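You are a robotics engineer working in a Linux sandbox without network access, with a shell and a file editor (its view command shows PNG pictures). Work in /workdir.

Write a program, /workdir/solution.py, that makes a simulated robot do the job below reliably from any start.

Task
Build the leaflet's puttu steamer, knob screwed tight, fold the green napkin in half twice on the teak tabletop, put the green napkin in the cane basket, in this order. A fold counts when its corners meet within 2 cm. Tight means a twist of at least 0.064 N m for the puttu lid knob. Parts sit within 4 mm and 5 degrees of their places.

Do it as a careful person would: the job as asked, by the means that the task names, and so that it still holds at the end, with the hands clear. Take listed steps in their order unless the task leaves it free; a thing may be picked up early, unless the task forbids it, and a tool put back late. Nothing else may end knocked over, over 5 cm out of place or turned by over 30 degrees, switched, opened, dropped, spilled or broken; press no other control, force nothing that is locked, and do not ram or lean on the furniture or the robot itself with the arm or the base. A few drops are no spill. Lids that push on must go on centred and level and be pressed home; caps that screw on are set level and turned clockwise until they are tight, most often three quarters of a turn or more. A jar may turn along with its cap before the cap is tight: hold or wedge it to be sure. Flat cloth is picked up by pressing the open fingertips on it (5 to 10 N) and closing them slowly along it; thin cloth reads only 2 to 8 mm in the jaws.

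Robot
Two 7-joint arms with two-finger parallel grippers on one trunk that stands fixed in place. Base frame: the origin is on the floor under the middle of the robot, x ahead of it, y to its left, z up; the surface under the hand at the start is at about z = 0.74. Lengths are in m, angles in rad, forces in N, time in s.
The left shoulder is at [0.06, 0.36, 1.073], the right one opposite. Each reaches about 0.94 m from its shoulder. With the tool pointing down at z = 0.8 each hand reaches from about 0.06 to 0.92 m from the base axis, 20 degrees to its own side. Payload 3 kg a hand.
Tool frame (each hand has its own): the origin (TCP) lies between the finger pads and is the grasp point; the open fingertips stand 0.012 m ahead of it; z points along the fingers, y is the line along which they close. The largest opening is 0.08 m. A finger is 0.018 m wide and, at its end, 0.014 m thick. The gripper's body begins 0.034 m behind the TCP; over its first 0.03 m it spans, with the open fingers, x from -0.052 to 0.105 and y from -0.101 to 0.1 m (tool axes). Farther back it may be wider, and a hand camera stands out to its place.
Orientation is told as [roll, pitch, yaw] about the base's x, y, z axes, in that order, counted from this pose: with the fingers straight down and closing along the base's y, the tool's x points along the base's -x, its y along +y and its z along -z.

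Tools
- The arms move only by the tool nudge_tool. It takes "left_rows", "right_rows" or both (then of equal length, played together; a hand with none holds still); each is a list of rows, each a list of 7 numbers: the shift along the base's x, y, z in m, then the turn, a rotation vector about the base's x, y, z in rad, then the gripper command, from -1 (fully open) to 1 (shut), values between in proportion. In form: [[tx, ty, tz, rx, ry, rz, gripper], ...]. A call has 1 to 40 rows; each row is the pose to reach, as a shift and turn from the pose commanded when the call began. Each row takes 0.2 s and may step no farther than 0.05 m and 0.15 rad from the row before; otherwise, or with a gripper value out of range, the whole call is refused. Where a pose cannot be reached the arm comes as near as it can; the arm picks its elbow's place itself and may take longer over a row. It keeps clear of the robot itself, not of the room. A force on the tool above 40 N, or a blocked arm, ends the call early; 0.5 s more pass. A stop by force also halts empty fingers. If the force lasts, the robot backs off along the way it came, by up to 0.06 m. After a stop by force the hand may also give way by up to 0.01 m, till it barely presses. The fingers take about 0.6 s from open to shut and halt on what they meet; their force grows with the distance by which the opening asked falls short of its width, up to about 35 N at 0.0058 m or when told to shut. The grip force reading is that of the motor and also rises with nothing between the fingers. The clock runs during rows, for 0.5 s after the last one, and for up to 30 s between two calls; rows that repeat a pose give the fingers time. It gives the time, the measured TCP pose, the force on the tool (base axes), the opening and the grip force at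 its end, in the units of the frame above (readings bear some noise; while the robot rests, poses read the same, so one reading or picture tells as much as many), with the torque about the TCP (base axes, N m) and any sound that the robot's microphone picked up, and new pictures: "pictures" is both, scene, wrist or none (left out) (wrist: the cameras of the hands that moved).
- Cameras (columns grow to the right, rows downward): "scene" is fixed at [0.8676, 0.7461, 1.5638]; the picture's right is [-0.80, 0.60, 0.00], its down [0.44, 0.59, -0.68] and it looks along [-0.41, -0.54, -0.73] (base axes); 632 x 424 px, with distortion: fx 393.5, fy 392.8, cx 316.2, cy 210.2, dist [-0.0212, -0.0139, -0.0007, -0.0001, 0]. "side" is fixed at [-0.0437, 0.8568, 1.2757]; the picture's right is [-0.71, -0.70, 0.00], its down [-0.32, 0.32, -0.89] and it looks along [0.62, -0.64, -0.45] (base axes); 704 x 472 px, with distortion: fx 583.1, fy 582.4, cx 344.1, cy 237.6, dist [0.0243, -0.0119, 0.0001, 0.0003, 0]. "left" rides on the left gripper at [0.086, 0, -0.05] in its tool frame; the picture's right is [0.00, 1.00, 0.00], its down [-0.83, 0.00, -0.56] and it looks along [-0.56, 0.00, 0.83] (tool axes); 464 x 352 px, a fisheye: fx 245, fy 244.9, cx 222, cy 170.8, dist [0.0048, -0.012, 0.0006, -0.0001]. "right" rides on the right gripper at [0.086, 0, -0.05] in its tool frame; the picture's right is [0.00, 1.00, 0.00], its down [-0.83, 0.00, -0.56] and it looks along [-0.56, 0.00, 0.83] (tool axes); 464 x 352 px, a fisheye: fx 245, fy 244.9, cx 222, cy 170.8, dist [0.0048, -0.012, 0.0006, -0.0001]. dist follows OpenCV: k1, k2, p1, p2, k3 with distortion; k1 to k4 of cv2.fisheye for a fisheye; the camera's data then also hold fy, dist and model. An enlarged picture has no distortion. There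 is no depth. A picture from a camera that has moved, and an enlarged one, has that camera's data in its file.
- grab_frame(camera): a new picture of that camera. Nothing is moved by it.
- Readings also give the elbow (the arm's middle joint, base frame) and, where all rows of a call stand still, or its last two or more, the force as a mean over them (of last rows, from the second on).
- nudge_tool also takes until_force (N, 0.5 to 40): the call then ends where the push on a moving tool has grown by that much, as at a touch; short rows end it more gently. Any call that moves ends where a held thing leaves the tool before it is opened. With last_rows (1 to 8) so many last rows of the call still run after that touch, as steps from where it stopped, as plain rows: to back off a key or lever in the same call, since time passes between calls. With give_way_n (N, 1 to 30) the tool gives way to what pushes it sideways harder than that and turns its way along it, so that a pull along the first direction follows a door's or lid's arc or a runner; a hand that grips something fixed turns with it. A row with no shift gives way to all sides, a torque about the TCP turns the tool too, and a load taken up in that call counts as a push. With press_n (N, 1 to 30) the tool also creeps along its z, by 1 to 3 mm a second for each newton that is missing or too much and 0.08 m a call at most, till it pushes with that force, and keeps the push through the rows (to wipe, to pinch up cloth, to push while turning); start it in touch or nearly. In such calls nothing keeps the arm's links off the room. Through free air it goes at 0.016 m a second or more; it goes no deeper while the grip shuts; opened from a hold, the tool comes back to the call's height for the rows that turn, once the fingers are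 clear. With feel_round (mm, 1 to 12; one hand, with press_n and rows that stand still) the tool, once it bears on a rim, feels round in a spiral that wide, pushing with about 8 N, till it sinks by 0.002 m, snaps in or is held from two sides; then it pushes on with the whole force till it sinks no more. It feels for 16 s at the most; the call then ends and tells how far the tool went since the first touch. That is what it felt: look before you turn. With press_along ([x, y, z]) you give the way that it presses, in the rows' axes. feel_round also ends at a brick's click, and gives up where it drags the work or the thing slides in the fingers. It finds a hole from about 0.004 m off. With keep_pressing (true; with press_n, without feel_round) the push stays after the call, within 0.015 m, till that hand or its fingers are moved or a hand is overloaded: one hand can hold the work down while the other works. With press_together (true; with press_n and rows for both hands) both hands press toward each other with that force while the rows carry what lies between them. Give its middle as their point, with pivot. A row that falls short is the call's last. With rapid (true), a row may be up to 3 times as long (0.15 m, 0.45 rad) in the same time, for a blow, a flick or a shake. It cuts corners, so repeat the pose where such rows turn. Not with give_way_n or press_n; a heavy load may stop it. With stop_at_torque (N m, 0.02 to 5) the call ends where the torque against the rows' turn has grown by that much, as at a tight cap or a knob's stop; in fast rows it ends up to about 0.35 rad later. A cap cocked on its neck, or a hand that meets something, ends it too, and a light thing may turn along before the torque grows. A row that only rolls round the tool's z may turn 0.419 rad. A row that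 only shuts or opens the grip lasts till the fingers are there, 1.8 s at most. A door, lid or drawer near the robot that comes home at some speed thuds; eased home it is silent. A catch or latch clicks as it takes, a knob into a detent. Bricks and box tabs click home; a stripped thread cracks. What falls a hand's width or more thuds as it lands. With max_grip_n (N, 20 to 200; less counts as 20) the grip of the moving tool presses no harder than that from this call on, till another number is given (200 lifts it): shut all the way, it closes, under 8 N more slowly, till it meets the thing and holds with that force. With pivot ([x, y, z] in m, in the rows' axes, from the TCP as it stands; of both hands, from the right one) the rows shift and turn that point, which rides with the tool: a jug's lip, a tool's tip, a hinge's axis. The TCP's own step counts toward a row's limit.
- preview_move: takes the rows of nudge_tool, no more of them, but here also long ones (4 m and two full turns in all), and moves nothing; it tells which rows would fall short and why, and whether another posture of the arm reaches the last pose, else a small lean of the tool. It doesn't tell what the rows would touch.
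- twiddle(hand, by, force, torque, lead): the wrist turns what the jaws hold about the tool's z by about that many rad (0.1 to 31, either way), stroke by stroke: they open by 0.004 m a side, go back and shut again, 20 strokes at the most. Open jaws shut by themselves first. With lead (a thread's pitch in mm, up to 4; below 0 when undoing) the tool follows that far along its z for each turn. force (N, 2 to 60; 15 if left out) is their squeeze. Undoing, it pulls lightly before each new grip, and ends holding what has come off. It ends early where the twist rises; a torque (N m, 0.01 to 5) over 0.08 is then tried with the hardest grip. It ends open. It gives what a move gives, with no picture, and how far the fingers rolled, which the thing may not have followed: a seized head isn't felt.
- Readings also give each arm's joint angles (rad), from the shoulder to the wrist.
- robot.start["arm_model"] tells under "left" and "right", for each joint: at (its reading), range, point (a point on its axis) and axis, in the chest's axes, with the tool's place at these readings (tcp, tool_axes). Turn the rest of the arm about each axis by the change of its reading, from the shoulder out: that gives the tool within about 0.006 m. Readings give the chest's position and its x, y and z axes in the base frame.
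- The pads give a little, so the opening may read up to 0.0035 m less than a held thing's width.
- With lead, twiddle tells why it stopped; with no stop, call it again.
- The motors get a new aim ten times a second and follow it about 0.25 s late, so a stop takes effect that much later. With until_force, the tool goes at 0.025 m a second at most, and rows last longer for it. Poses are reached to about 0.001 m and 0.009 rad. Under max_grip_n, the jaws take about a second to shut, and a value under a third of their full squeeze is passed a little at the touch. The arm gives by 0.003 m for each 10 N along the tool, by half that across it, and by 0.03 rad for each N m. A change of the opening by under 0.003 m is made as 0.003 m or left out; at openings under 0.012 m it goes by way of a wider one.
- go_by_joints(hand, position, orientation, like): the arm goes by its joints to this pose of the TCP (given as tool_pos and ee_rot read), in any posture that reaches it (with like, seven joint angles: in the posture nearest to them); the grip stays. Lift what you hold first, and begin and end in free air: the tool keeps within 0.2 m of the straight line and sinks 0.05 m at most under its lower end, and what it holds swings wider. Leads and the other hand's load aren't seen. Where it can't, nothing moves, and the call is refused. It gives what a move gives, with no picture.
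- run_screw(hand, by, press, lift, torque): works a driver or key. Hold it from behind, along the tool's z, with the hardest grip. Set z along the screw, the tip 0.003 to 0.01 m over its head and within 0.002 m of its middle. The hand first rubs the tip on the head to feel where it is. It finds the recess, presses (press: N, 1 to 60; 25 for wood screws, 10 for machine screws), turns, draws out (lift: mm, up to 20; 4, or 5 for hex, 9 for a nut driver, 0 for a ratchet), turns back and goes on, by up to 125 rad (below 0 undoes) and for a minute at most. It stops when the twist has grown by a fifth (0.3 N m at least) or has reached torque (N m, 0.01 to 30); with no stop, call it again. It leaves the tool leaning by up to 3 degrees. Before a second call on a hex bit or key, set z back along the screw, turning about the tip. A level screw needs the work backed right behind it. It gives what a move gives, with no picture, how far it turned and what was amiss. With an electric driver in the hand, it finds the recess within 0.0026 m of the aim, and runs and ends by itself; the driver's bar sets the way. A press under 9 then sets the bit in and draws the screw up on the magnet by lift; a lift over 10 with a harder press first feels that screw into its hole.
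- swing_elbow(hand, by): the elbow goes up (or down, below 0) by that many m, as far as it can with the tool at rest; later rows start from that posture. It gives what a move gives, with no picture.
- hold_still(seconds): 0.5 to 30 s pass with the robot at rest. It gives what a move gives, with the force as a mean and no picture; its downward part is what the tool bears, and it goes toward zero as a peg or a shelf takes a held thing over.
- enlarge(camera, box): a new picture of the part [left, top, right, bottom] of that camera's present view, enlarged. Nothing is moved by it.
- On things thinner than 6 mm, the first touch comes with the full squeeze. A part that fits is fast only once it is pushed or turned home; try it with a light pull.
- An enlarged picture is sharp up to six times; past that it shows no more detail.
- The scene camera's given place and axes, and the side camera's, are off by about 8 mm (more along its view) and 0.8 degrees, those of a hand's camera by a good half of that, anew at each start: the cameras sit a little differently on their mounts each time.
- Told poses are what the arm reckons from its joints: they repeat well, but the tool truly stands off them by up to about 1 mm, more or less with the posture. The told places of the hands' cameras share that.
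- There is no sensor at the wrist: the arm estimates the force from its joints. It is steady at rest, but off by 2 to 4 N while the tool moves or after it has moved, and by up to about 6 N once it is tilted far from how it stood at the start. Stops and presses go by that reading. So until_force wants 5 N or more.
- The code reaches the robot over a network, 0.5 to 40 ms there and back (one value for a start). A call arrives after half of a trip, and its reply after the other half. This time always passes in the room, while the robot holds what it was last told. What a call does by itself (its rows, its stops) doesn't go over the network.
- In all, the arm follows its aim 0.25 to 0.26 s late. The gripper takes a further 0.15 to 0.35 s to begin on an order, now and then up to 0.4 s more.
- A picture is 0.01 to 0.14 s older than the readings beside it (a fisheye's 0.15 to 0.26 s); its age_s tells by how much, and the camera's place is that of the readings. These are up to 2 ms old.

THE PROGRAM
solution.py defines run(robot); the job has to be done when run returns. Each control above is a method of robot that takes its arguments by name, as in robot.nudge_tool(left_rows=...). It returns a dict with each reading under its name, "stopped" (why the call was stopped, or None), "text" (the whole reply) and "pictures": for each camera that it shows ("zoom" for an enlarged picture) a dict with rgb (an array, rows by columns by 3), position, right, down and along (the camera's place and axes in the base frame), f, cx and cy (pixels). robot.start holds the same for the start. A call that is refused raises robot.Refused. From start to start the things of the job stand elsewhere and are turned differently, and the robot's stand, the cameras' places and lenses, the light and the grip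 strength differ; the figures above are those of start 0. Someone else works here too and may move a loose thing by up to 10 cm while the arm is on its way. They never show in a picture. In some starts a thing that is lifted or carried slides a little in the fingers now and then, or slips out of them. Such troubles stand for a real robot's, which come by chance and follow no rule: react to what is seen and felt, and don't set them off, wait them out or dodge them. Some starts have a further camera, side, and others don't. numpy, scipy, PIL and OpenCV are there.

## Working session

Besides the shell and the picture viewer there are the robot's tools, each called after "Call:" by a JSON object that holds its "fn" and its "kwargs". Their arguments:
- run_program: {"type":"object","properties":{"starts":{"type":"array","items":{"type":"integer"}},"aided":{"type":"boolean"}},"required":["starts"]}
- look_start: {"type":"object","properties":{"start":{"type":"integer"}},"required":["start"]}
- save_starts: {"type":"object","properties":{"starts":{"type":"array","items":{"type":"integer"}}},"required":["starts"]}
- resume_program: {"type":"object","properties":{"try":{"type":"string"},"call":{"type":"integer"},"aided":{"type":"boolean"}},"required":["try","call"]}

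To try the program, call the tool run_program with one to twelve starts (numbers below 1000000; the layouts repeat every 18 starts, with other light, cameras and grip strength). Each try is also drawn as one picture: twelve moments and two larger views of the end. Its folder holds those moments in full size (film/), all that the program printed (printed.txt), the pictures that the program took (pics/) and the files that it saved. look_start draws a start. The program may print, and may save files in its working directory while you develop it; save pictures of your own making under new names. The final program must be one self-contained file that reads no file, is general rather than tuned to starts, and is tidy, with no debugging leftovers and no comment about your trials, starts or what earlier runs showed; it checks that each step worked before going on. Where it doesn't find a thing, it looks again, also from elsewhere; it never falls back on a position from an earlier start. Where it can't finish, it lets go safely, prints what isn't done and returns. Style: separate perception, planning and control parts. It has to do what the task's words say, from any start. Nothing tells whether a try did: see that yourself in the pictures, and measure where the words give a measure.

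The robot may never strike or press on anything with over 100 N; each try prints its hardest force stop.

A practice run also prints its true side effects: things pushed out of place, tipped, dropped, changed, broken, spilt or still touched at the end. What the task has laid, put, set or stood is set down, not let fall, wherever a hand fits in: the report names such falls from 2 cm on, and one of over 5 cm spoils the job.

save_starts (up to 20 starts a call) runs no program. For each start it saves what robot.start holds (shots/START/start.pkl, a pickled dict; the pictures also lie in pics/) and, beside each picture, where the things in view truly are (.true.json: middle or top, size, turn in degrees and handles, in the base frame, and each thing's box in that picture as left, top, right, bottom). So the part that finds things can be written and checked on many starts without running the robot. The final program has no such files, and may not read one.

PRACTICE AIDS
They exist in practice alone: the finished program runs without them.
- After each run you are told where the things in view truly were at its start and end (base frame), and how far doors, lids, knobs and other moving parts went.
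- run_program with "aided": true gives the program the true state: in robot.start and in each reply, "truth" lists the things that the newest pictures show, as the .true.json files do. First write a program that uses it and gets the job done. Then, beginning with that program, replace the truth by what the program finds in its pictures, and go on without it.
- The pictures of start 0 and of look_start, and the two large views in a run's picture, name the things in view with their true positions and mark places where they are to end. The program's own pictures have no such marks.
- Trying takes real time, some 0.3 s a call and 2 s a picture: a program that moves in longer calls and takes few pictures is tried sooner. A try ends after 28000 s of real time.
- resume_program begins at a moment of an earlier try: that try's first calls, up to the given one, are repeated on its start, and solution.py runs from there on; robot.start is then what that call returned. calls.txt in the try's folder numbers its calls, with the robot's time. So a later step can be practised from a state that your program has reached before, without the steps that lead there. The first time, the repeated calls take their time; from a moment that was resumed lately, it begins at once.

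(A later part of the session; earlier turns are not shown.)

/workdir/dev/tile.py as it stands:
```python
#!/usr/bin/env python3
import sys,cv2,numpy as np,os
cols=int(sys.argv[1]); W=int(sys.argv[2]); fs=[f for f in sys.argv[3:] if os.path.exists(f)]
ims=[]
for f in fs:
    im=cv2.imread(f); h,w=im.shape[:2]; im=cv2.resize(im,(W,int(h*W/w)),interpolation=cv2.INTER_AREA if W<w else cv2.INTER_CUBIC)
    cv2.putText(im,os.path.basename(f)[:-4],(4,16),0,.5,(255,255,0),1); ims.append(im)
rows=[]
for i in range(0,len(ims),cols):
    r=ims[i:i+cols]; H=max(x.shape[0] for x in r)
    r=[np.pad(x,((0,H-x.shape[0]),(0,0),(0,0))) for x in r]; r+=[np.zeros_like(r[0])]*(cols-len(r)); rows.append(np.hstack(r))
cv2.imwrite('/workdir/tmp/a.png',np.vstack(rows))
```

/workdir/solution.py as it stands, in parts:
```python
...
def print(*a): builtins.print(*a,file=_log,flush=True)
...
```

```bash
cd /workdir; mkdir -p src
cat > src/00_geometry.py <<'EOF'
"""Build the puttu steamer, fold the green napkin twice and lay it in the cane basket.

The file has three parts: perception (pictures to places), planning (places to
hand poses) and control (hand poses to robot calls, each step checked).
"""
import itertools
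from dataclasses import dataclass, field, replace

import cv2
import numpy as np
from scipy import ndimage, optimize
from scipy.spatial.transform import Rotation

HANDS = ("left", "right")
UP = np.array([0.0, 0.0, 1.0])
FINGERS_DOWN = np.diag([-1.0, 1.0, -1.0])
FULL_OPENING = 0.08
FINGERTIP = 0.012


class StepFailed(Exception):
    """A step could not be carried out or did not pass its check."""


def other(hand):
    return "right" if hand == "left" else "left"


def vec(*values):
    return np.array(values, dtype=float)


def norm(v):
    return np.linalg.norm(v, axis=-1)


def unit(v):
    v = np.asarray(v, dtype=float)
    return v / np.maximum(norm(v), 1e-12)[..., None]


def level(v):
    """The horizontal part of a vector."""
    return vec(v[0], v[1], 0.0)


def at_height(p, z):
    return vec(p[0], p[1], z)


def heading(v):
    return float(np.arctan2(v[1], v[0]))


def toward(angle):
    return vec(np.cos(angle), np.sin(angle), 0.0)


def wrap(angle):
    return (angle + np.pi) % (2 * np.pi) - np.pi


def angle_between(a, b):
    return float(np.arccos(np.clip(unit(a) @ unit(b), -1.0, 1.0)))


def turn(rotation_vector):
    return Rotation.from_rotvec(rotation_vector).as_matrix()


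def turn_vector(matrix):
    return Rotation.from_matrix(matrix).as_rotvec()


def turn_onto(a, b):
    """The smallest rotation that takes direction a to direction b."""
    axis = np.cross(a, b)
    if norm(axis) < 1e-9:
        axis = np.cross(a, vec(0.6, 0.48, 0.64))
    return turn(unit(axis) * angle_between(a, b))


def pointing_down(yaw=0.0, lean=(0.0, 0.0)):
    """Tool axes with the fingers down, turned by yaw; the fingertips swing toward lean (rad)."""
    return turn(vec(lean[1], -lean[0], 0.0)) @ turn(UP * yaw) @ FINGERS_DOWN


@dataclass(frozen=True)
class Pose:
    p: np.ndarray
    R: np.ndarray

    def __matmul__(self, local):
        if isinstance(local, Pose):
            return Pose(self.p + self.R @ local.p, self.R @ local.R)
        return self.p + np.asarray(local) @ self.R.T

    def inverse(self):
        return Pose(-self.R.T @ self.p, self.R.T)

    def shifted(self, shift):
        return Pose(self.p + shift, self.R)

    def raised(self, height):
        return self.shifted(UP * height)

    def nudged(self, change):
        """Shifted by change[:3] and turned about its own origin by change[3:]."""
        return Pose(self.p + change[:3], turn(change[3:]) @ self.R)

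    def blend(self, goal, share):
        return self.nudged(share * np.r_[goal.p - self.p, turn_vector(goal.R @ self.R.T)])

    @property
    def axis(self):
        return self.R[:, 2]


EOF
cat > src/40_kinematics.py <<'EOF'
# ---------------------------------------------------------------------------
# Planning: reach
# ---------------------------------------------------------------------------

class ArmModel:
    """Forward and inverse kinematics of one arm, for many poses at once."""

    def __init__(self, model, chest):
        self.reference = np.array(model["at"])
        self.low, self.high = np.array(model["range"]).T
        self.points = chest @ np.array(model["point"])
        self.axes = unit(np.array(model["axis"]) @ chest.R.T)
        self.tool = chest @ Pose(np.array(model["tcp"]), Rotation.from_matrix(np.array(model["tool_axes"]).T).as_matrix())
        self.shoulder = self.points[0]
        self.handed = np.sign(self.axes[0, 2])

    def azimuth(self, point):
        return heading(point - self.shoulder)

    def forward(self, joints):
        """Tool places, tool axes, and the joints' points and axes for rows of joint angles."""
        count = len(joints)
        R, p = np.tile(np.eye(3), (count, 1, 1)), np.zeros((count, 3))
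        points, axes = np.empty((count, 7, 3)), np.empty((count, 7, 3))
        for j in range(7):
            points[:, j], axes[:, j] = R @ self.points[j] + p, R @ self.axes[j]
            R = R @ turn(np.outer(joints[:, j] - self.reference[j], self.axes[j]))
            p = points[:, j] - R @ self.points[j]
        return R @ self.tool.p + p, R @ self.tool.R, points, axes

    def solve(self, poses):
        """Elbow-up joint angles for the poses, and how far each keeps from the joints' ends (rad)."""
        goal_p, goal_R = np.array([q.p for q in poses]), np.array([q.R for q in poses])
        wrist = goal_p - 0.2 * goal_R[:, :, 2] - self.shoulder
        azimuth = np.arctan2(wrist[:, 1], wrist[:, 0])
        upright = np.array([turn_onto(R[:, 2], -UP) @ R for R in goal_R])
        yaw = np.arctan2(-upright[:, 1, 0], -upright[:, 0, 0])
        middle = (self.low + self.high) / 2
        joints = np.tile(vec(0, 0.4, 0, 2.0, 0, 0.75, 0), (len(poses), 1))
        joints[:, 0] = self.handed * azimuth
        joints[:, 6] = middle[6] + wrap(self.handed * (azimuth - yaw) - middle[6])
        for step in range(30):
            p, R, points, axes = self.forward(joints)
            error = np.c_[goal_p - p, 0.3 * turn_vector(goal_R @ R.transpose(0, 2, 1))]
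            J = np.concatenate([np.cross(axes, p[:, None] - points), 0.3 * axes], axis=2)
            J[:, 2] *= 0.0 if step < 22 else 0.5
            change = (J @ np.linalg.solve(J.transpose(0, 2, 1) @ J + 3e-4 * np.eye(6), error[..., None]))[..., 0]
            change *= np.minimum(1.0, 0.4 / np.maximum(np.abs(change).max(axis=1), 1e-9))[:, None]
            joints = np.clip(joints + change, self.low, self.high)
        room = np.minimum(joints - self.low, self.high - joints)
        room[:, 3] = np.minimum(self.high[3] - joints[:, 3], (joints[:, 3] - 0.55) / 2)
        return joints, np.where(norm(error) < 0.002, room.min(axis=1), -norm(error))

    def margin(self, poses):
        return self.solve(poses)[1]


EOF
cat > src/60_rig.py <<'EOF'
# ---------------------------------------------------------------------------
# Control: the robot's calls
# ---------------------------------------------------------------------------

ROW_TIME = 0.2
MAX_ROWS = 40


class Rig:
    """The robot with its latest readings, moved by absolute poses."""

    def __init__(self, robot):
        self.robot = robot
        self.readings = dict(robot.start)
        chest = Pose(np.array(self.readings["chest position"]), np.array(self.readings["chest axes"]).T)
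        self.arms = {hand: ArmModel(robot.start["arm_model"][hand], chest) for hand in HANDS}
        self.opening = {hand: FULL_OPENING if self.width(hand) > 0.02 else 0.0 for hand in HANDS}

    def call(self, control, **arguments):
        try:
            reply = getattr(self.robot, control)(**arguments)
        except self.robot.Refused as refusal:
            raise StepFailed(f"{control} was refused: {refusal}") from refusal
        self.readings.update(reply)
        return reply

    def pose(self, hand):
        axes = Rotation.from_euler("xyz", self.readings[hand + "_ee_rot"]).as_matrix() @ FINGERS_DOWN
        return Pose(np.array(self.readings[hand + "_tool_pos"]), axes)

    def joints(self, hand):
        return np.array(self.readings[hand + "_joint angles"])

    def width(self, hand):
        return self.readings[hand + "_grip_width"]

    def force(self, hand):
        return np.array(self.readings[hand + "_wrist_force"])

    def wait(self, seconds):
        self.call("hold_still", seconds=seconds)

    def play(self, steps, **options):
        """Play {hand: [(pose, opening), ...]}; gives the reply of the last call that was made."""
        total, done = len(next(iter(steps.values()))), 0
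        while True:
            rows = {}
            for hand, row_goals in steps.items():
                start = self.pose(hand)
                rows[hand] = np.array([np.r_[pose.p - start.p, turn_vector(pose.R @ start.R.T), 1 - 2 * opening / FULL_OPENING]
                                       for pose, opening in row_goals[done:done + MAX_ROWS]])
            turned = np.max([norm(r[:, 3:6]) for r in rows.values()], axis=0)
            count = int(np.argmax(turned > 2.8)) or len(turned)
            done += count
            reply = self.call("nudge_tool", **{hand + "_rows": r[:count].tolist() for hand, r in rows.items()}, **options)
            for hand, row_goals in steps.items():
                self.opening[hand] = row_goals[done - 1][1]
            if done == total or reply["stopped"] or "out of reach" in reply["text"]:
                return reply

    def follow(self, paths, speed=0.2, spin=0.6, rest=0, **options):
        """Take the hands through their waypoints {hand: [pose, ...]} together."""
        steps = {hand: [] for hand in paths}
        legs = {hand: list(itertools.pairwise([self.pose(hand), *path])) for hand, path in paths.items()}
        for leg in zip(*legs.values()):
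            seconds = max(max(norm(b.p - a.p) / speed, norm(turn_vector(b.R @ a.R.T)) / spin) for a, b in leg)
            count = max(1, int(np.ceil(seconds / ROW_TIME - 0.1)))
            for hand, (a, b) in zip(paths, leg):
                steps[hand] += [(a.blend(b, (i + 1) / count), self.opening[hand]) for i in range(count)]
        return self.play({hand: rows + rows[-1:] * rest for hand, rows in steps.items()}, **options)

    def glide(self, paths, **options):
        """As follow, but the hands have to arrive."""
        reply = self.follow(paths, **options)
        for hand, path in paths.items():
            now = self.pose(hand)
            if reply["stopped"] or norm(now.p - path[-1].p) > 0.008 or norm(turn_vector(now.R @ path[-1].R.T)) > 0.06:
                raise StepFailed(f"the {hand} hand did not get to its place ({reply['stopped'] or 'out of reach'})")
        return reply

    def move(self, hand, *path, **options):
        return self.glide({hand: path}, **options)

    def swing(self, hand, pose):
        """Go to a pose in free air, by the joints where the arm has to change its posture."""
        joints, margin = (x[0] for x in self.arms[hand].solve([pose]))
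        if margin < 0:
            raise StepFailed(f"the {hand} hand cannot reach {np.round(pose.p, 2)}")
        angles = Rotation.from_matrix(pose.R @ FINGERS_DOWN).as_euler("xyz")
        self.call("go_by_joints", hand=hand, position=pose.p.tolist(), orientation=angles.tolist(), like=joints.tolist())

    def jaws(self, openings, seconds=0.6, **options):
        """Bring the fingers of {hand: opening} there, evenly over the given time."""
        count = max(1, round(seconds / ROW_TIME))
        steps = {}
        for hand, goal in openings.items():
            ramp = np.linspace(min(self.width(hand), FULL_OPENING), goal, count + 1)[1:].clip(0, FULL_OPENING)
            steps[hand] = [(self.pose(hand), opening) for opening in [*ramp, goal]]
        return self.play(steps, **options)


EOF
cat > dev/dbg.py <<'EOF'
import builtins, pickle, time, json
np.set_printoptions(precision=4,suppress=True,linewidth=170)
_log=open('log.txt','w'); T0=time.time()
def log(*a): builtins.print(*a,file=_log,flush=True)
TRUTH={}
_call=Rig.call
def _note(r):
    for t in r.get('truth') or []: TRUTH[t['name']+('T' if 'top' in t else '')]=t
def call(s,control,**k):
    r=_call(s,control,**k); _note(r); s.ncall=getattr(s,'ncall',0)+1
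    odd=[l for l in r['text'].split('\n') if not l.startswith(('time','left_','right_','chest','left joints allow','right joints allow','taken','stops so far')) and 'cx and cy' not in l]
    if odd: log('  #%d t=%s'%(s.ncall,s.readings['time']),control,' | '.join(odd))
    return r
Rig.call=call
def state(g,h,tag=''):
    r=g.readings; log(tag,h,'#%d'%g.ncall,'t',r['time'],'real %.0f'%(time.time()-T0),'p',g.pose(h).p,'rot',r[h+'_ee_rot'],'F',g.force(h),'T',r[h+'_wrist_torque'],'w',g.width(h),'gf',r[h+'_grasp_force'],'q',g.joints(h))
def snap(g,name,cam,box=None):
    r=g.call('grab_frame',camera=cam) if box is None else g.call('enlarge',camera=cam,box=[int(x) for x in box])
    p=dict(r['pictures'][cam if box is None else 'zoom'])
    if cam in HANDS: p['tool']=(g.pose(cam).p,g.pose(cam).R)
    p['truth']=r.get('truth')
    cv2.imwrite(name+'.png',p['rgb'][:,:,::-1]); pickle.dump(p,open(name+'.pkl','wb'))
    return p
def _project(c,P):
    A=np.array([c['right'],c['down'],c['along']]); q=(np.array(P)-c['position'])@A.T
    x,y=q[:,0]/q[:,2],q[:,1]/q[:,2]
    if c.get('model')=='fisheye':
        r=np.hypot(x,y)+1e-12; t=np.arctan(r); x,y=x*t/r,y*t/r
    return np.stack([c['cx']+c['f']*x,c['cy']+c['f']*y],1)
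_cams={}
def zoom_at(g,name,cam,P,rad):
    if cam in HANDS:
        T=g.pose(cam); R=T.R; c=dict(position=T@[.086,0,-.05],right=R@[0,1,0],down=R@[-.827,0,-.562],along=R@[-.562,0,.827],f=245.,cx=222.,cy=170.8,model='fisheye'); W,H=464,352
    else:
        if cam not in _cams: _cams[cam]=g.robot.start['pictures'].get(cam) or g.call('grab_frame',camera=cam)['pictures'][cam]
        c=_cams[cam]; H,W=c['rgb'].shape[:2]
    u=_project(c,np.array([P]))[0]; k=c['f']*rad/norm(np.array(P)-c['position'])
    return snap(g,name,cam,[max(0,u[0]-k),max(0,u[1]-k),min(W,u[0]+k),min(H,u[1]+k)])
def view_pose(P,dist,yaw,elev):
    R=turn(UP*yaw)@turn([0,elev-np.radians(55.8),0])@FINGERS_DOWN
    return Pose(np.array(P)-dist*(R@[-.562,0,.827])-R@[.086,0,-.05],R)
EOF
cat > dev/exp.sh <<'EOF'
#!/bin/bash
# solution.py = all sources + debug helpers + experiment from stdin
cd /workdir; cat src/*.py dev/dbg.py - > solution.py; python3 -m py_compile solution.py
EOF
chmod +x dev/exp.sh
cat > dev/lib.py <<'EOF'
import glob,os,pickle,json,time,sys
exec(''.join(open(f).read() for f in sorted(glob.glob('/workdir/src/*.py'))))
np.set_printoptions(precision=4,suppress=True,linewidth=170)
def start(s): return pickle.load(open(f'/workdir/shots/{s}/start.pkl','rb'))
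class FakeRobot:
    Refused=Exception
    def __init__(s,n): s.start=start(n)
EOF
python3 - <<'EOF'
exec(open('/workdir/dev/lib.py').read())
g=Rig(FakeRobot(5))
for h in HANDS:
    A=g.arms[h]; print(A.handed, A.solve([g.pose(h)]), g.joints(h))
A=g.arms['right']; print(A.forward(np.array([[0.513, 0.927, 0.063, 0.459, -0.052, 1.756, 0.541],[-0.175, 0.091, 0.794, 2.189, -0.058, 0.885, -0.908]]))[0])
t=time.time()
for h,z,lean in [('left',.755,0),('left',.755,-.3),('left',.755,.5),('right',.755,0),('right',.755,.5),('left',1.2,0),('left',1.2,.5),('right',1.2,.5)]:
    A=g.arms[h]; print(h,z,lean)
    for y in [-.2,0,.15,.36,.6]:
        P=[Pose(vec(x,y,z),pointing_down(A.azimuth(vec(x,y,z)),lean*toward(A.azimuth(vec(x,y,z))))) for x in np.arange(.2,1.05,.01)]
        m=A.margin(P); ok=np.arange(.2,1.05,.01)[m>.05]; print('  y',y,(ok.min().round(2),ok.max().round(2),len(ok)) if len(ok) else None,end='')
    print()
print(time.time()-t)
EOF
```

```text
-1.0 (array([[-0.3751, -0.5684,  0.    ,  2.6892,  0.0008,  1.0189, -0.3736]]), array([0.3477])) [-0.401 -0.567  0.026  2.688  0.016  1.019 -0.387]
1.0 (array([[0.5078, 0.3886, 0.    , 1.5272, 0.    , 1.2258, 0.5077]]), array([0.4886])) [ 0.447  0.391  0.075  1.525 -0.031  1.227  0.527]
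[[ 0.7089  0.0212  1.1416]
 [ 0.5024 -0.0477  0.9982]]
left 0.755 0
  y -0.2 (np.float64(0.2), np.float64(0.62), 43)  y 0 (np.float64(0.2), np.float64(0.76), 57)  y 0.15 (np.float64(0.26), np.float64(0.82), 57)  y 0.36 (np.float64(0.35), np.float64(0.85), 51)  y 0.6 (np.float64(0.22), np.float64(0.81), 60)
left 0.755 -0.3
  y -0.2 (np.float64(0.2), np.float64(0.53), 34)  y 0 (np.float64(0.2), np.float64(0.69), 50)  y 0.15 (np.float64(0.2), np.float64(0.76), 57)  y 0.36 (np.float64(0.3), np.float64(0.79), 50)  y 0.6 (np.float64(0.2), np.float64(0.75), 56)
left 0.755 0.5
  y -0.2 (np.float64(0.2), np.float64(0.72), 53)  y 0 (np.float64(0.41), np.float64(0.85), 45)  y 0.15 (np.float64(0.52), np.float64(0.9), 39)  y 0.36 (np.float64(0.57), np.float64(0.93), 37)  y 0.6 (np.float64(0.5), np.float64(0.89), 40)
right 0.755 0
  y -0.2 (np.float64(0.3), np.float64(0.83), 54)  y 0 (np.float64(0.2), np.float64(0.76), 57)  y 0.15 (np.float64(0.2), np.float64(0.67), 48)  y 0.36 (np.float64(0.2), np.float64(0.39), 20)  y 0.6 None
right 0.755 0.5
  y -0.2 (np.float64(0.54), np.float64(0.91), 38)  y 0 (np.float64(0.41), np.float64(0.85), 45)  y 0.15 (np.float64(0.2), np.float64(0.76), 57)  y 0.36 (np.float64(0.2), np.float64(0.54), 35)  y 0.6 None
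left 1.2 0
  y -0.2 (np.float64(0.2), np.float64(0.51), 32)  y 0 (np.float64(0.2), np.float64(0.68), 49)  y 0.15 (np.float64(0.2), np.float64(0.75), 56)  y 0.36 (np.float64(0.2), np.float64(0.78), 59)  y 0.6 (np.float64(0.2), np.float64(0.74), 55)
left 1.2 0.5
  y -0.2 (np.float64(0.2), np.float64(0.68), 49)  y 0 (np.float64(0.2), np.float64(0.82), 63)  y 0.15 (np.float64(0.2), np.float64(0.87), 68)  y 0.36 (np.float64(0.24), np.float64(0.9), 67)  y 0.6 (np.float64(0.2), np.float64(0.86), 67)
right 1.2 0.5
  y -0.2 (np.float64(0.2), np.float64(0.88), 69)  y 0 (np.float64(0.2), np.float64(0.82), 63)  y 0.15 (np.float64(0.2), np.float64(0.72), 53)  y 0.36 (np.float64(0.2), np.float64(0.49), 30)  y 0.6 None
0.9095175266265869
```

```bash
cd /workdir; cat >> dev/dbg.py <<'EOF'
def pinch(g,h,P,R,w=.035):
    g.opening[h]=w
    g.move(h,Pose(at_height(P,.84),R)); g.move(h,Pose(at_height(P,.758),R),speed=.12)
    g.follow({h:[Pose(at_height(P,.745),R)]},until_force=5)
    g.jaws({h:0.},1.4,press_n=7); state(g,h,'pinch')
def nap(g,tag):
    N=TRUTH['green napkin']; log(tag,N['own_corners'],N['lies_open'],'top',N['top_z']); return np.array(N['own_corners'])
EOF
dev/exp.sh <<'EOF'
def run(robot):
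    g=Rig(robot); _note(robot.start)
    g.swing('left',Pose(vec(.4,.55,1.1),pointing_down(0)))
    g.swing('right',view_pose([.55,0,.74],.5,.8,1.3)); snap(g,'o','right')
    N=TRUTH['green napkin']; C=np.array(N['centre'])
    B=np.array(TRUTH['cane basketT']['top']); pot=np.array(TRUTH['puttu pot']['centre'])
    Y=(B[1]+.125+pot[1]-.06)/2; X0=TRUTH['teak tabletopT']['top'][0]-.39
    park=Pose(vec(.4,-.35,1.1),pointing_down(0)); g.swing('right',park)
    c=np.array(N['own_corners'][3]); d=unit(level(C-c))
    R=pointing_down(heading(d)-np.pi)
    g.swing('left',Pose(at_height(c,1.0),R))
    pinch(g,'left',c+0.022*d,R,.03)
    xe=min(X0+.55,.80)
    def lay(yaw,tag):
        xs=xe-.45
        g.move('left',Pose(vec(xs+.1,Y,1.0),pointing_down(yaw)),Pose(vec(xs-.03,Y,1.21),pointing_down(yaw)),spin=.7)
        g.wait(1)
        R=pointing_down(yaw); R2=pointing_down(yaw,(.4,0))
        g.move('left',Pose(vec(xs+.02,Y,1.17),R),Pose(vec(xs+.22,Y,.97),R),Pose(vec(xe-.08,Y,.80),R2),Pose(vec(xe,Y,.775),R2),speed=.15)
        g.swing('right',view_pose([xs+.2,Y,.74],.45,.9,np.radians(62)))
        zoom_at(g,tag,'right',[xs+.22,Y,.74],.27); c=nap(g,tag); state(g,'left')
        g.swing('right',park)
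        return c
    for i,yaw in enumerate([-np.pi,-np.pi/2,0]):
        c=lay(yaw+.01,f'a{i}')
EOF
```

```text
(no output)
```

Call:
{"fn": "run_program", "kwargs": {"starts": [4,9,12,16,17], "aided": true}}

```text
start 4: the program crashed; ended at 60 s after 25 calls; force stops 0; side effects: none; picture: runs/008_start4/film.png
truly, at the start (base frame, m): puttu pot middle [0.436, 0.377, 0.799], turned -89.0 degrees; steam nozzle middle [0.293, 0.362, 0.772], turned -133.0 degrees; sieve disc middle [0.595, 0.319, 0.764], turned 137.0 degrees; puttu cup lid middle [0.579, 0.486, 0.77], turned -108.0 degrees; puttu cup middle [0.362, 0.573, 0.781], turned 54.0 degrees; puttu lid knob middle [0.3, 0.446, 0.759], turned 91.0 degrees; green napkin middle [0.431, 0.057, 0.762], its own corners [[0.456, 0.057, 0.741], [0.423, 0.158, 0.741], [0.382, 0.112, 0.771], [0.447, -0.089, 0.741]], 23% lying open; teak tabletop top [0.635, 0.103, 0.74], turned -90.0 degrees; cane basket top [0.417, -0.27, 0.745], turned -77.0 degrees; yellow prep board middle [0.435, 0.437, 0.745], turned -89.0 degrees; puttu steamer leaflet middle [0.785, 0.503, 0.873], turned -97.0 degrees
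truly, at the end (base frame, m): puttu pot middle [0.436, 0.377, 0.799], turned -89.0 degrees; steam nozzle middle [0.293, 0.362, 0.772], turned -133.0 degrees; sieve disc middle [0.595, 0.319, 0.764], turned 137.0 degrees; puttu cup lid middle [0.579, 0.486, 0.77], turned -108.0 degrees; puttu cup middle [0.362, 0.573, 0.781], turned 54.0 degrees; puttu lid knob middle [0.3, 0.446, 0.759], turned 91.0 degrees; green napkin middle [0.428, 0.054, 0.76], its own corners [[0.456, 0.057, 0.741], [0.423, 0.158, 0.741], [0.383, 0.111, 0.772], [0.436, -0.095, 0.741]], 25% lying open; teak tabletop top [0.635, 0.103, 0.74], turned -90.0 degrees; cane basket top [0.417, -0.27, 0.745], turned -77.0 degrees; cane basket middle [0.417, -0.27, 0.757], turned -77.0 degrees; puttu steamer leaflet middle [0.785, 0.503, 0.873], turned -97.0 degrees
Traceback (most recent call last):
  File "solution.py", line 196, in call
    reply = getattr(self.robot, control)(**arguments)
Refused: it found no way there; nothing moved

The above exception was the direct cause of the following exception:

Traceback (most recent call last):
  File "solution.py", line 349, in run
    c=lay(yaw+.01,f'a{i}')
  File "solution.py", line 344, in lay
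    g.swing('right',view_pose([xs+.2,Y,.74],.45,.9,np.radians(62)))
    ~~~~~~~^^^^^^^^^^^^^^^^^^^^^^^^^^^^^^^^^^^^^^^^^^^^^^^^^^^^^^^^
  File "solution.py", line 265, in swing
    self.call("go_by_joints", hand=hand, position=pose.p.tolist(), orientation=angles.tolist(), like=joints.tolist())
    ~~~~~~~~~^^^^^^^^^^^^^^^^^^^^^^^^^^^^^^^^^^^^^^^^^^^^^^^^^^^^^^^^^^^^^^^^^^^^^^^^^^^^^^^^^^^^^^^^^^^^^^^^^^^^^^^^
  File "solution.py", line 286, in call
    r=_call(s,control,**k); _note(r); s.ncall=getattr(s,'ncall',0)+1
  File "solution.py", line 198, in call
    raise StepFailed(f"{control} was refused: {refusal}") from refusal
<run_path>.StepFailed: go_by_joints was refused: it found no way there; nothing moved

start 9: the program crashed; ended at 64 s after 25 calls; force stops 0; side effects: green napkin is still touched; picture: runs/008_start9/film.png
truly, at the start (base frame, m): puttu pot middle [0.572, 0.367, 0.799], turned 49.0 degrees; steam nozzle middle [0.427, 0.366, 0.772], turned 94.0 degrees; sieve disc middle [0.71, 0.441, 0.764], turned 108.0 degrees; puttu cup lid middle [0.626, 0.566, 0.77], turned -162.0 degrees; puttu cup middle [0.486, 0.523, 0.781], turned -176.0 degrees; puttu lid knob middle [0.378, 0.434, 0.759], turned -135.0 degrees; green napkin middle [0.516, 0.071, 0.76], its own corners [[0.542, 0.069, 0.741], [0.518, 0.167, 0.741], [0.463, 0.123, 0.759], [0.549, -0.071, 0.741]], 21% lying open; teak tabletop top [0.735, 0.103, 0.74], turned -90.0 degrees; cane basket top [0.532, -0.24, 0.745], turned -88.0 degrees; cane basket middle [0.532, -0.24, 0.757], turned -88.0 degrees; yellow prep board middle [0.546, 0.455, 0.745], turned -86.0 degrees
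truly, at the end (base frame, m): puttu pot middle [0.572, 0.367, 0.799], turned 49.0 degrees; steam nozzle middle [0.427, 0.366, 0.772], turned 94.0 degrees; sieve disc middle [0.71, 0.441, 0.764], turned 108.0 degrees; puttu cup lid middle [0.626, 0.566, 0.77], turned -162.0 degrees; puttu cup middle [0.486, 0.523, 0.781], turned -176.0 degrees; puttu lid knob middle [0.378, 0.434, 0.759], turned -135.0 degrees; green napkin middle [0.635, 0.094, 0.752], its own corners [[0.597, 0.19, 0.741], [0.439, 0.003, 0.741], [0.615, 0.078, 0.751], [0.837, 0.086, 0.771]], 40% lying open; teak tabletop top [0.735, 0.103, 0.74], turned -90.0 degrees; cane basket top [0.532, -0.24, 0.745], turned -88.0 degrees; cane basket middle [0.532, -0.24, 0.757], turned -88.0 degrees; puttu steamer leaflet middle [0.931, 0.477, 0.873], turned -96.0 degrees; yellow prep board middle [0.546, 0.455, 0.745], turned -86.0 degrees
Traceback (most recent call last):
  File "solution.py", line 196, in call
    reply = getattr(self.robot, control)(**arguments)
Refused: it found no way there; nothing moved

The above exception was the direct cause of the following exception:

Traceback (most recent call last):
  File "solution.py", line 349, in run
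    c=lay(yaw+.01,f'a{i}')
  File "solution.py", line 344, in lay
    g.swing('right',view_pose([xs+.2,Y,.74],.45,.9,np.radians(62)))
    ~~~~~~~^^^^^^^^^^^^^^^^^^^^^^^^^^^^^^^^^^^^^^^^^^^^^^^^^^^^^^^^
  File "solution.py", line 265, in swing
    self.call("go_by_joints", hand=hand, position=pose.p.tolist(), orientation=angles.tolist(), like=joints.tolist())
    ~~~~~~~~~^^^^^^^^^^^^^^^^^^^^^^^^^^^^^^^^^^^^^^^^^^^^^^^^^^^^^^^^^^^^^^^^^^^^^^^^^^^^^^^^^^^^^^^^^^^^^^^^^^^^^^^^
  File "solution.py", line 286, in call
    r=_call(s,control,**k); _note(r); s.ncall=getattr(s,'ncall',0)+1
  File "solution.py", line 198, in call
    raise StepFailed(f"{control} was refused: {refusal}") from refusal
<run_path>.StepFailed: go_by_joints was refused: it found no way there; nothing moved

start 12: the program ran to its end; ended at 65 s after 27 calls; force stops 0; side effects: none; picture: runs/008_start12/film.png
truly, at the start (base frame, m): puttu pot middle [0.471, 0.278, 0.799], turned 174.0 degrees; steam nozzle middle [0.28, 0.29, 0.772], turned -165.0 degrees; sieve disc middle [0.613, 0.263, 0.761], turned -156.0 degrees; puttu cup lid middle [0.592, 0.365, 0.77], turned -89.0 degrees; puttu cup middle [0.4, 0.495, 0.781], turned -113.0 degrees; puttu lid knob middle [0.264, 0.491, 0.754], turned 38.0 degrees; green napkin middle [0.526, 0.031, 0.764], its own corners [[0.553, 0.036, 0.741], [0.48, 0.116, 0.745], [0.478, 0.102, 0.751], [0.563, -0.119, 0.741]], 23% lying open; teak tabletop top [0.635, 0.053, 0.74], turned -90.0 degrees; cane basket top [0.431, -0.327, 0.745], turned -90.0 degrees; yellow prep board middle [0.445, 0.402, 0.745], turned -90.0 degrees; puttu steamer leaflet middle [0.805, 0.445, 0.873], turned -81.0 degrees; cane basket middle [0.431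, -0.327, 0.757], turned -90.0 degrees
truly, at the end (base frame, m): puttu pot middle [0.471, 0.278, 0.799], turned 174.0 degrees; steam nozzle middle [0.28, 0.29, 0.772], turned -165.0 degrees; sieve disc middle [0.613, 0.263, 0.761], turned -156.0 degrees; puttu cup lid middle [0.592, 0.365, 0.77], turned -89.0 degrees; puttu cup middle [0.4, 0.495, 0.781], turned -113.0 degrees; puttu lid knob middle [0.264, 0.491, 0.754], turned 38.0 degrees; green napkin middle [0.525, 0.031, 0.763], its own corners [[0.553, 0.036, 0.741], [0.48, 0.116, 0.745], [0.478, 0.103, 0.751], [0.556, -0.12, 0.741]], 23% lying open; teak tabletop top [0.635, 0.053, 0.74], turned -90.0 degrees; cane basket top [0.431, -0.327, 0.745], turned -90.0 degrees; cane basket middle [0.431, -0.327, 0.757], turned -90.0 degrees; puttu steamer leaflet middle [0.805, 0.445, 0.873], turned -81.0 degrees

start 16: the program ran to its end; ended at 62 s after 27 calls; force stops 0; side effects: none; picture: runs/008_start16/film.png
truly, at the start (base frame, m): puttu pot middle [0.469, 0.363, 0.799], turned 178.0 degrees; steam nozzle middle [0.337, 0.349, 0.772], turned -133.0 degrees; sieve disc middle [0.649, 0.443, 0.764], turned 110.0 degrees; puttu cup lid middle [0.576, 0.571, 0.77], turned 149.0 degrees; puttu cup middle [0.404, 0.566, 0.781], turned -74.0 degrees; puttu lid knob middle [0.32, 0.468, 0.759], turned -145.0 degrees; green napkin middle [0.502, 0.124, 0.765], its own corners [[0.527, 0.111, 0.741], [0.502, 0.224, 0.741], [0.442, 0.183, 0.774], [0.534, -0.045, 0.743]], 21% lying open; teak tabletop top [0.685, 0.103, 0.74], turned -90.0 degrees; cane basket top [0.502, -0.266, 0.745], turned -87.0 degrees; yellow prep board middle [0.489, 0.456, 0.745], turned -87.0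 degrees; puttu steamer leaflet middle [0.822, 0.495, 0.873], turned -87.0 degrees; cane basket middle [0.502, -0.266, 0.757], turned -87.0 degrees
truly, at the end (base frame, m): puttu pot middle [0.469, 0.363, 0.799], turned 178.0 degrees; steam nozzle middle [0.337, 0.349, 0.772], turned -133.0 degrees; sieve disc middle [0.649, 0.443, 0.764], turned 110.0 degrees; puttu cup lid middle [0.576, 0.571, 0.77], turned 149.0 degrees; puttu cup middle [0.404, 0.566, 0.781], turned -74.0 degrees; puttu lid knob middle [0.32, 0.468, 0.759], turned -145.0 degrees; green napkin middle [0.502, 0.123, 0.764], its own corners [[0.527, 0.111, 0.741], [0.502, 0.224, 0.741], [0.446, 0.183, 0.775], [0.54, -0.047, 0.741]], 20% lying open; teak tabletop top [0.685, 0.103, 0.74], turned -90.0 degrees; cane basket top [0.502, -0.266, 0.745], turned -87.0 degrees; cane basket middle [0.502, -0.266, 0.757], turned -87.0 degrees; puttu steamer leaflet middle [0.822, 0.495, 0.873], turned -87.0 degrees

start 17: the program crashed; ended at 58 s after 25 calls; force stops 0; side effects: none; picture: runs/008_start17/film.png
truly, at the start (base frame, m): puttu pot middle [0.486, 0.387, 0.799], turned 114.0 degrees; steam nozzle middle [0.317, 0.36, 0.769], turned 177.0 degrees; sieve disc middle [0.602, 0.468, 0.764], turned 158.0 degrees; puttu cup lid middle [0.555, 0.597, 0.77], turned 130.0 degrees; puttu cup middle [0.392, 0.681, 0.764], turned 27.0 degrees; puttu lid knob middle [0.281, 0.462, 0.759], turned -101.0 degrees; green napkin middle [0.512, 0.13, 0.758], its own corners [[0.518, 0.119, 0.744], [0.529, 0.221, 0.741], [0.464, 0.174, 0.745], [0.554, -0.022, 0.741]], 26% lying open; teak tabletop top [0.635, 0.153, 0.74], turned -90.0 degrees; cane basket top [0.415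, -0.217, 0.745], turned -89.0 degrees; yellow prep board middle [0.445, 0.502, 0.745], turned -90.0 degrees; cane basket middle [0.415, -0.217, 0.757], turned -89.0 degrees; puttu steamer leaflet middle [0.757, 0.585, 0.873], turned -87.0 degrees
truly, at the end (base frame, m): puttu pot middle [0.486, 0.387, 0.799], turned 114.0 degrees; steam nozzle middle [0.317, 0.36, 0.769], turned 177.0 degrees; sieve disc middle [0.602, 0.468, 0.764], turned 158.0 degrees; puttu cup lid middle [0.555, 0.597, 0.77], turned 130.0 degrees; puttu cup middle [0.392, 0.681, 0.764], turned 27.0 degrees; puttu lid knob middle [0.281, 0.462, 0.759], turned -101.0 degrees; green napkin middle [0.512, 0.13, 0.758], its own corners [[0.518, 0.119, 0.744], [0.529, 0.221, 0.741], [0.462, 0.174, 0.745], [0.557, 0.003, 0.741]], 25% lying open; teak tabletop top [0.635, 0.153, 0.74], turned -90.0 degrees; cane basket top [0.415, -0.217, 0.745], turned -89.0 degrees; cane basket middle [0.415, -0.217, 0.757], turned -89.0 degrees
Traceback (most recent call last):
  File "solution.py", line 196, in call
    reply = getattr(self.robot, control)(**arguments)
Refused: it found no way there; nothing moved

The above exception was the direct cause of the following exception:

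Traceback (most recent call last):
  File "solution.py", line 349, in run
    c=lay(yaw+.01,f'a{i}')
  File "solution.py", line 344, in lay
    g.swing('right',view_pose([xs+.2,Y,.74],.45,.9,np.radians(62)))
    ~~~~~~~^^^^^^^^^^^^^^^^^^^^^^^^^^^^^^^^^^^^^^^^^^^^^^^^^^^^^^^^
  File "solution.py", line 265, in swing
    self.call("go_by_joints", hand=hand, position=pose.p.tolist(), orientation=angles.tolist(), like=joints.tolist())
    ~~~~~~~~~^^^^^^^^^^^^^^^^^^^^^^^^^^^^^^^^^^^^^^^^^^^^^^^^^^^^^^^^^^^^^^^^^^^^^^^^^^^^^^^^^^^^^^^^^^^^^^^^^^^^^^^^
  File "solution.py", line 286, in call
    r=_call(s,control,**k); _note(r); s.ncall=getattr(s,'ncall',0)+1
  File "solution.py", line 198, in call
    raise StepFailed(f"{control} was refused: {refusal}") from refusal
<run_path>.StepFailed: go_by_joints was refused: it found no way there; nothing moved
```

```bash
cd /workdir/runs; cat 008_start4/log.txt; grep -h '^a' 008*/log.txt; ../dev/tile.py 6 270 008_start{4,9,12,16,17}/a{0,1,2}.png
```

```text
  #8 t=12.4 nudge_tool stopped in row 1 (left hand): the force on the tool changed by as much as was asked; the commanded pose now lies on the row's line, as far along as the tool got
pinch left #9 t 16.3 real 44 p [ 0.4449 -0.0678  0.7538] rot [0.003, -0.005, -1.461] F [ 0.2 -0.4  6. ] T [0.01, -0.07, -0.06] w 0.0 gf 33.0 q [ 0.806  0.639  0.03   2.082 -0.042  0.414 -0.593]
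a0 [[0.456, 0.057, 0.741], [0.423, 0.158, 0.741], [0.383, 0.111, 0.772], [0.436, -0.095, 0.741]] 0.25 top 0.801
 left #14 t 30.1 real 62 p [0.7951 0.086  0.7751] rot [0.004, 0.4, -3.133] F [-0.1 -2.1  1.4] T [0.21, 0.09, 0.08] w 0.0 gf 33.0 q [ 0.36   1.018 -0.007  1.391 -0.36   0.379 -2.464]
a1 [[0.456, 0.057, 0.741], [0.423, 0.158, 0.741], [0.383, 0.111, 0.772], [0.436, -0.095, 0.741]] 0.25 top 0.801
 left #20 t 45.9 real 79 p [0.795  0.0858 0.7752] rot [0.405, -0.007, -1.557] F [ 0.  -1.8 -0.1] T [-0.01, -0.02, 0.07] w 0.0 gf 33.6 q [ 0.564  1.037 -0.241  1.407  0.077  0.349 -1.147]
a0 [[0.553, 0.036, 0.741], [0.48, 0.116, 0.745], [0.478, 0.103, 0.751], [0.556, -0.12, 0.741]] 0.23 top 0.823
a1 [[0.553, 0.036, 0.741], [0.48, 0.116, 0.745], [0.478, 0.103, 0.751], [0.556, -0.12, 0.741]] 0.23 top 0.823
a2 [[0.553, 0.036, 0.741], [0.48, 0.116, 0.745], [0.478, 0.103, 0.751], [0.556, -0.12, 0.741]] 0.23 top 0.823
a0 [[0.527, 0.111, 0.741], [0.502, 0.224, 0.741], [0.446, 0.183, 0.775], [0.54, -0.047, 0.741]] 0.2 top 0.816
a1 [[0.527, 0.111, 0.741], [0.502, 0.224, 0.741], [0.446, 0.183, 0.775], [0.54, -0.047, 0.741]] 0.2 top 0.816
a2 [[0.527, 0.111, 0.741], [0.502, 0.224, 0.741], [0.446, 0.183, 0.775], [0.54, -0.047, 0.741]] 0.2 top 0.816
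a0 [[0.518, 0.119, 0.744], [0.529, 0.221, 0.741], [0.462, 0.174, 0.745], [0.557, 0.003, 0.741]] 0.25 top 0.805
a1 [[0.518, 0.119, 0.744], [0.529, 0.221, 0.741], [0.462, 0.174, 0.745], [0.557, 0.003, 0.741]] 0.25 top 0.805
a0 [[0.456, 0.057, 0.741], [0.423, 0.158, 0.741], [0.383, 0.111, 0.772], [0.436, -0.095, 0.741]] 0.25 top 0.801
a1 [[0.456, 0.057, 0.741], [0.423, 0.158, 0.741], [0.383, 0.111, 0.772], [0.436, -0.095, 0.741]] 0.25 top 0.801
a0 [[0.544, 0.063, 0.742], [0.376, 0.059, 0.741], [0.675, 0.128, 0.742], [0.775, 0.099, 0.755]] 0.45 top 0.776
a1 [[0.616, 0.064, 0.741], [0.385, 0.051, 0.741], [0.556, 0.038, 0.755], [0.791, 0.072, 0.759]] 0.42 top 0.776
```

View /workdir/tmp/a.png

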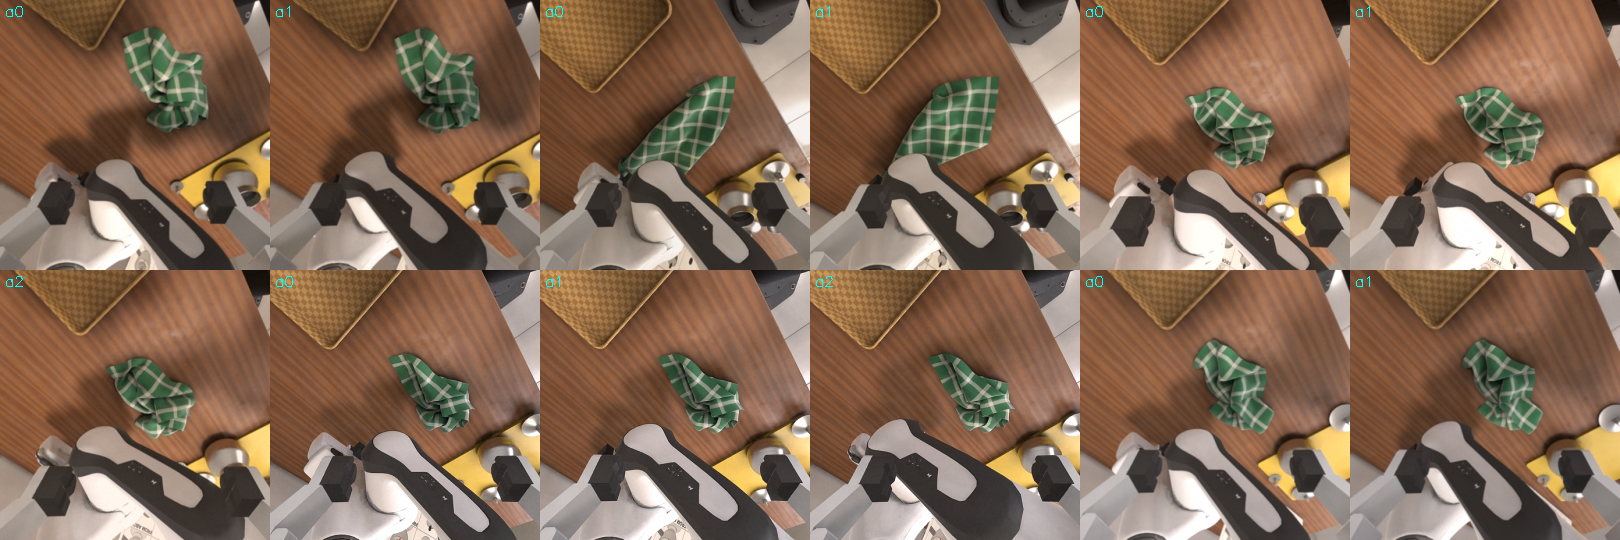

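```bash
cd /workdir; cat >> dev/dbg.py <<'EOF'
def guarded(f):
    def run(robot):
        import traceback
        g=Rig(robot); g.ncall=0; _note(robot.start)
        try: f(g)
        except Exception: log(traceback.format_exc())
        log('end real %.0f'%(time.time()-T0))
    return run
def lane(g):
    B=np.array(TRUTH['cane basketT']['top']); pot=np.array(TRUTH['puttu pot']['centre'])
    return TRUTH['teak tabletopT']['top'][0]-.39,(B[1]+.125+pot[1]-.06)/2
def side_R(az,dip=0.): return turn(UP*az)@turn([0,-(np.pi/2-dip),0])@FINGERS_DOWN
EOF
dev/exp.sh <<'EOF'
@guarded
def run(g):
    g.swing('left',Pose(vec(.4,.55,1.1),pointing_down(0)))
    g.swing('right',view_pose([.55,0,.74],.5,.8,1.3)); snap(g,'o','right')
    N=TRUTH['green napkin']; C=np.array(N['centre']); X0,Y=lane(g)
    park=Pose(vec(.4,-.35,1.1),pointing_down(0)); g.swing('right',park)
    c=np.array(N['own_corners'][3]); d=unit(level(C-c))
    R=pointing_down(heading(d)-np.pi)
    g.swing('left',Pose(at_height(c,1.0),R))
    pinch(g,'left',c+0.025*d,R,.05)
    H=vec(X0+.25,Y+.05,1.22); yaw=heading(d)-np.pi
    g.move('left',Pose(at_height(H,1.0),R),Pose(H,R)); g.wait(1)
    az=1.1; a=toward(az)
    g.swing('right',Pose(at_height(H-.28*a,1.0),side_R(az,.6)))
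    zoom_at(g,'h0','right',H-UP*.22,.26); c=nap(g,'h0')
    k=max((0,2),key=lambda k:norm(level(c[k]-H)))
    yaw=-.9+wrap(yaw+wrap(az+np.pi-heading(c[k]-H))+.9); yaw=np.clip(yaw,-3.9,1.4); log('yaw',yaw)
    g.move('left',Pose(H,pointing_down(-1.2)),Pose(H,pointing_down(yaw)),spin=.5); g.wait(2)
    zoom_at(g,'h1','right',H-UP*.22,.26); c=nap(g,'h1')
    Rr=side_R(az,.5); z=Rr[:,2]; B=c[k]+UP*.015
    g.opening['right']=.05
    g.move('right',Pose(B-.06*z,Rr)); snap(g,'h2','right'); c=nap(g,'h2'); B=c[k]+UP*.015
    g.move('right',Pose(B+.012*z,Rr),speed=.08); snap(g,'h3','right')
    g.jaws({'right':0.},.8); state(g,'right'); snap(g,'h4','right'); nap(g,'h4')
    x=X0+.12
    Rl=pointing_down(-np.pi/2); Rr=pointing_down(np.pi/2)
    g.glide({'left':[Pose(H-UP*.05,pointing_down((yaw-np.pi/2)/2)),Pose(vec(x,Y+.11,1.12),Rl)],'right':[Pose(at_height(B-.05*a,1.03),side_R(az,.9)),Pose(vec(x,Y-.11,1.12),Rr)]},spin=.5)
    state(g,'left'); state(g,'right')
    for i in range(8):
        s=.12+.0075*i
        r=g.follow({'left':[Pose(vec(x,Y+s,1.12),Rl)],'right':[Pose(vec(x,Y-s,1.12),Rr)]},rest=2)
        log('sep',2*s,g.pose('left').p[1]-g.pose('right').p[1],g.force('left'),g.force('right'),g.width('left'),g.width('right'))
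        if i==0: f0=g.force('right')[1]-g.force('left')[1]
        if g.force('right')[1]-g.force('left')[1]-f0>10: break
    zoom_at(g,'s','side',[x,Y,.95],.3); nap(g,'s')
    s-=.008
    path=[(x-.03,1.09),(x+.03,1.03),(x+.2,.86),(x+.3,.78),(x+.33,.765)]
    g.glide({'left':[Pose(vec(u,Y+s,z),Rl) for u,z in path],'right':[Pose(vec(u,Y-s,z),Rr) for u,z in path]},speed=.15)
    zoom_at(g,'l0','scene',[x+.15,Y,.75],.3); nap(g,'l0')
    g.jaws({'left':.04,'right':.04})
    g.glide({h:[g.pose(h).raised(.2)] for h in HANDS})
    g.swing('right',park); g.swing('left',view_pose([x+.15,Y,.74],.45,-.5,1.45)); zoom_at(g,'l1','left',[x+.15,Y,.74],.25); nap(g,'l1')
EOF
```

```text
(no output)
```

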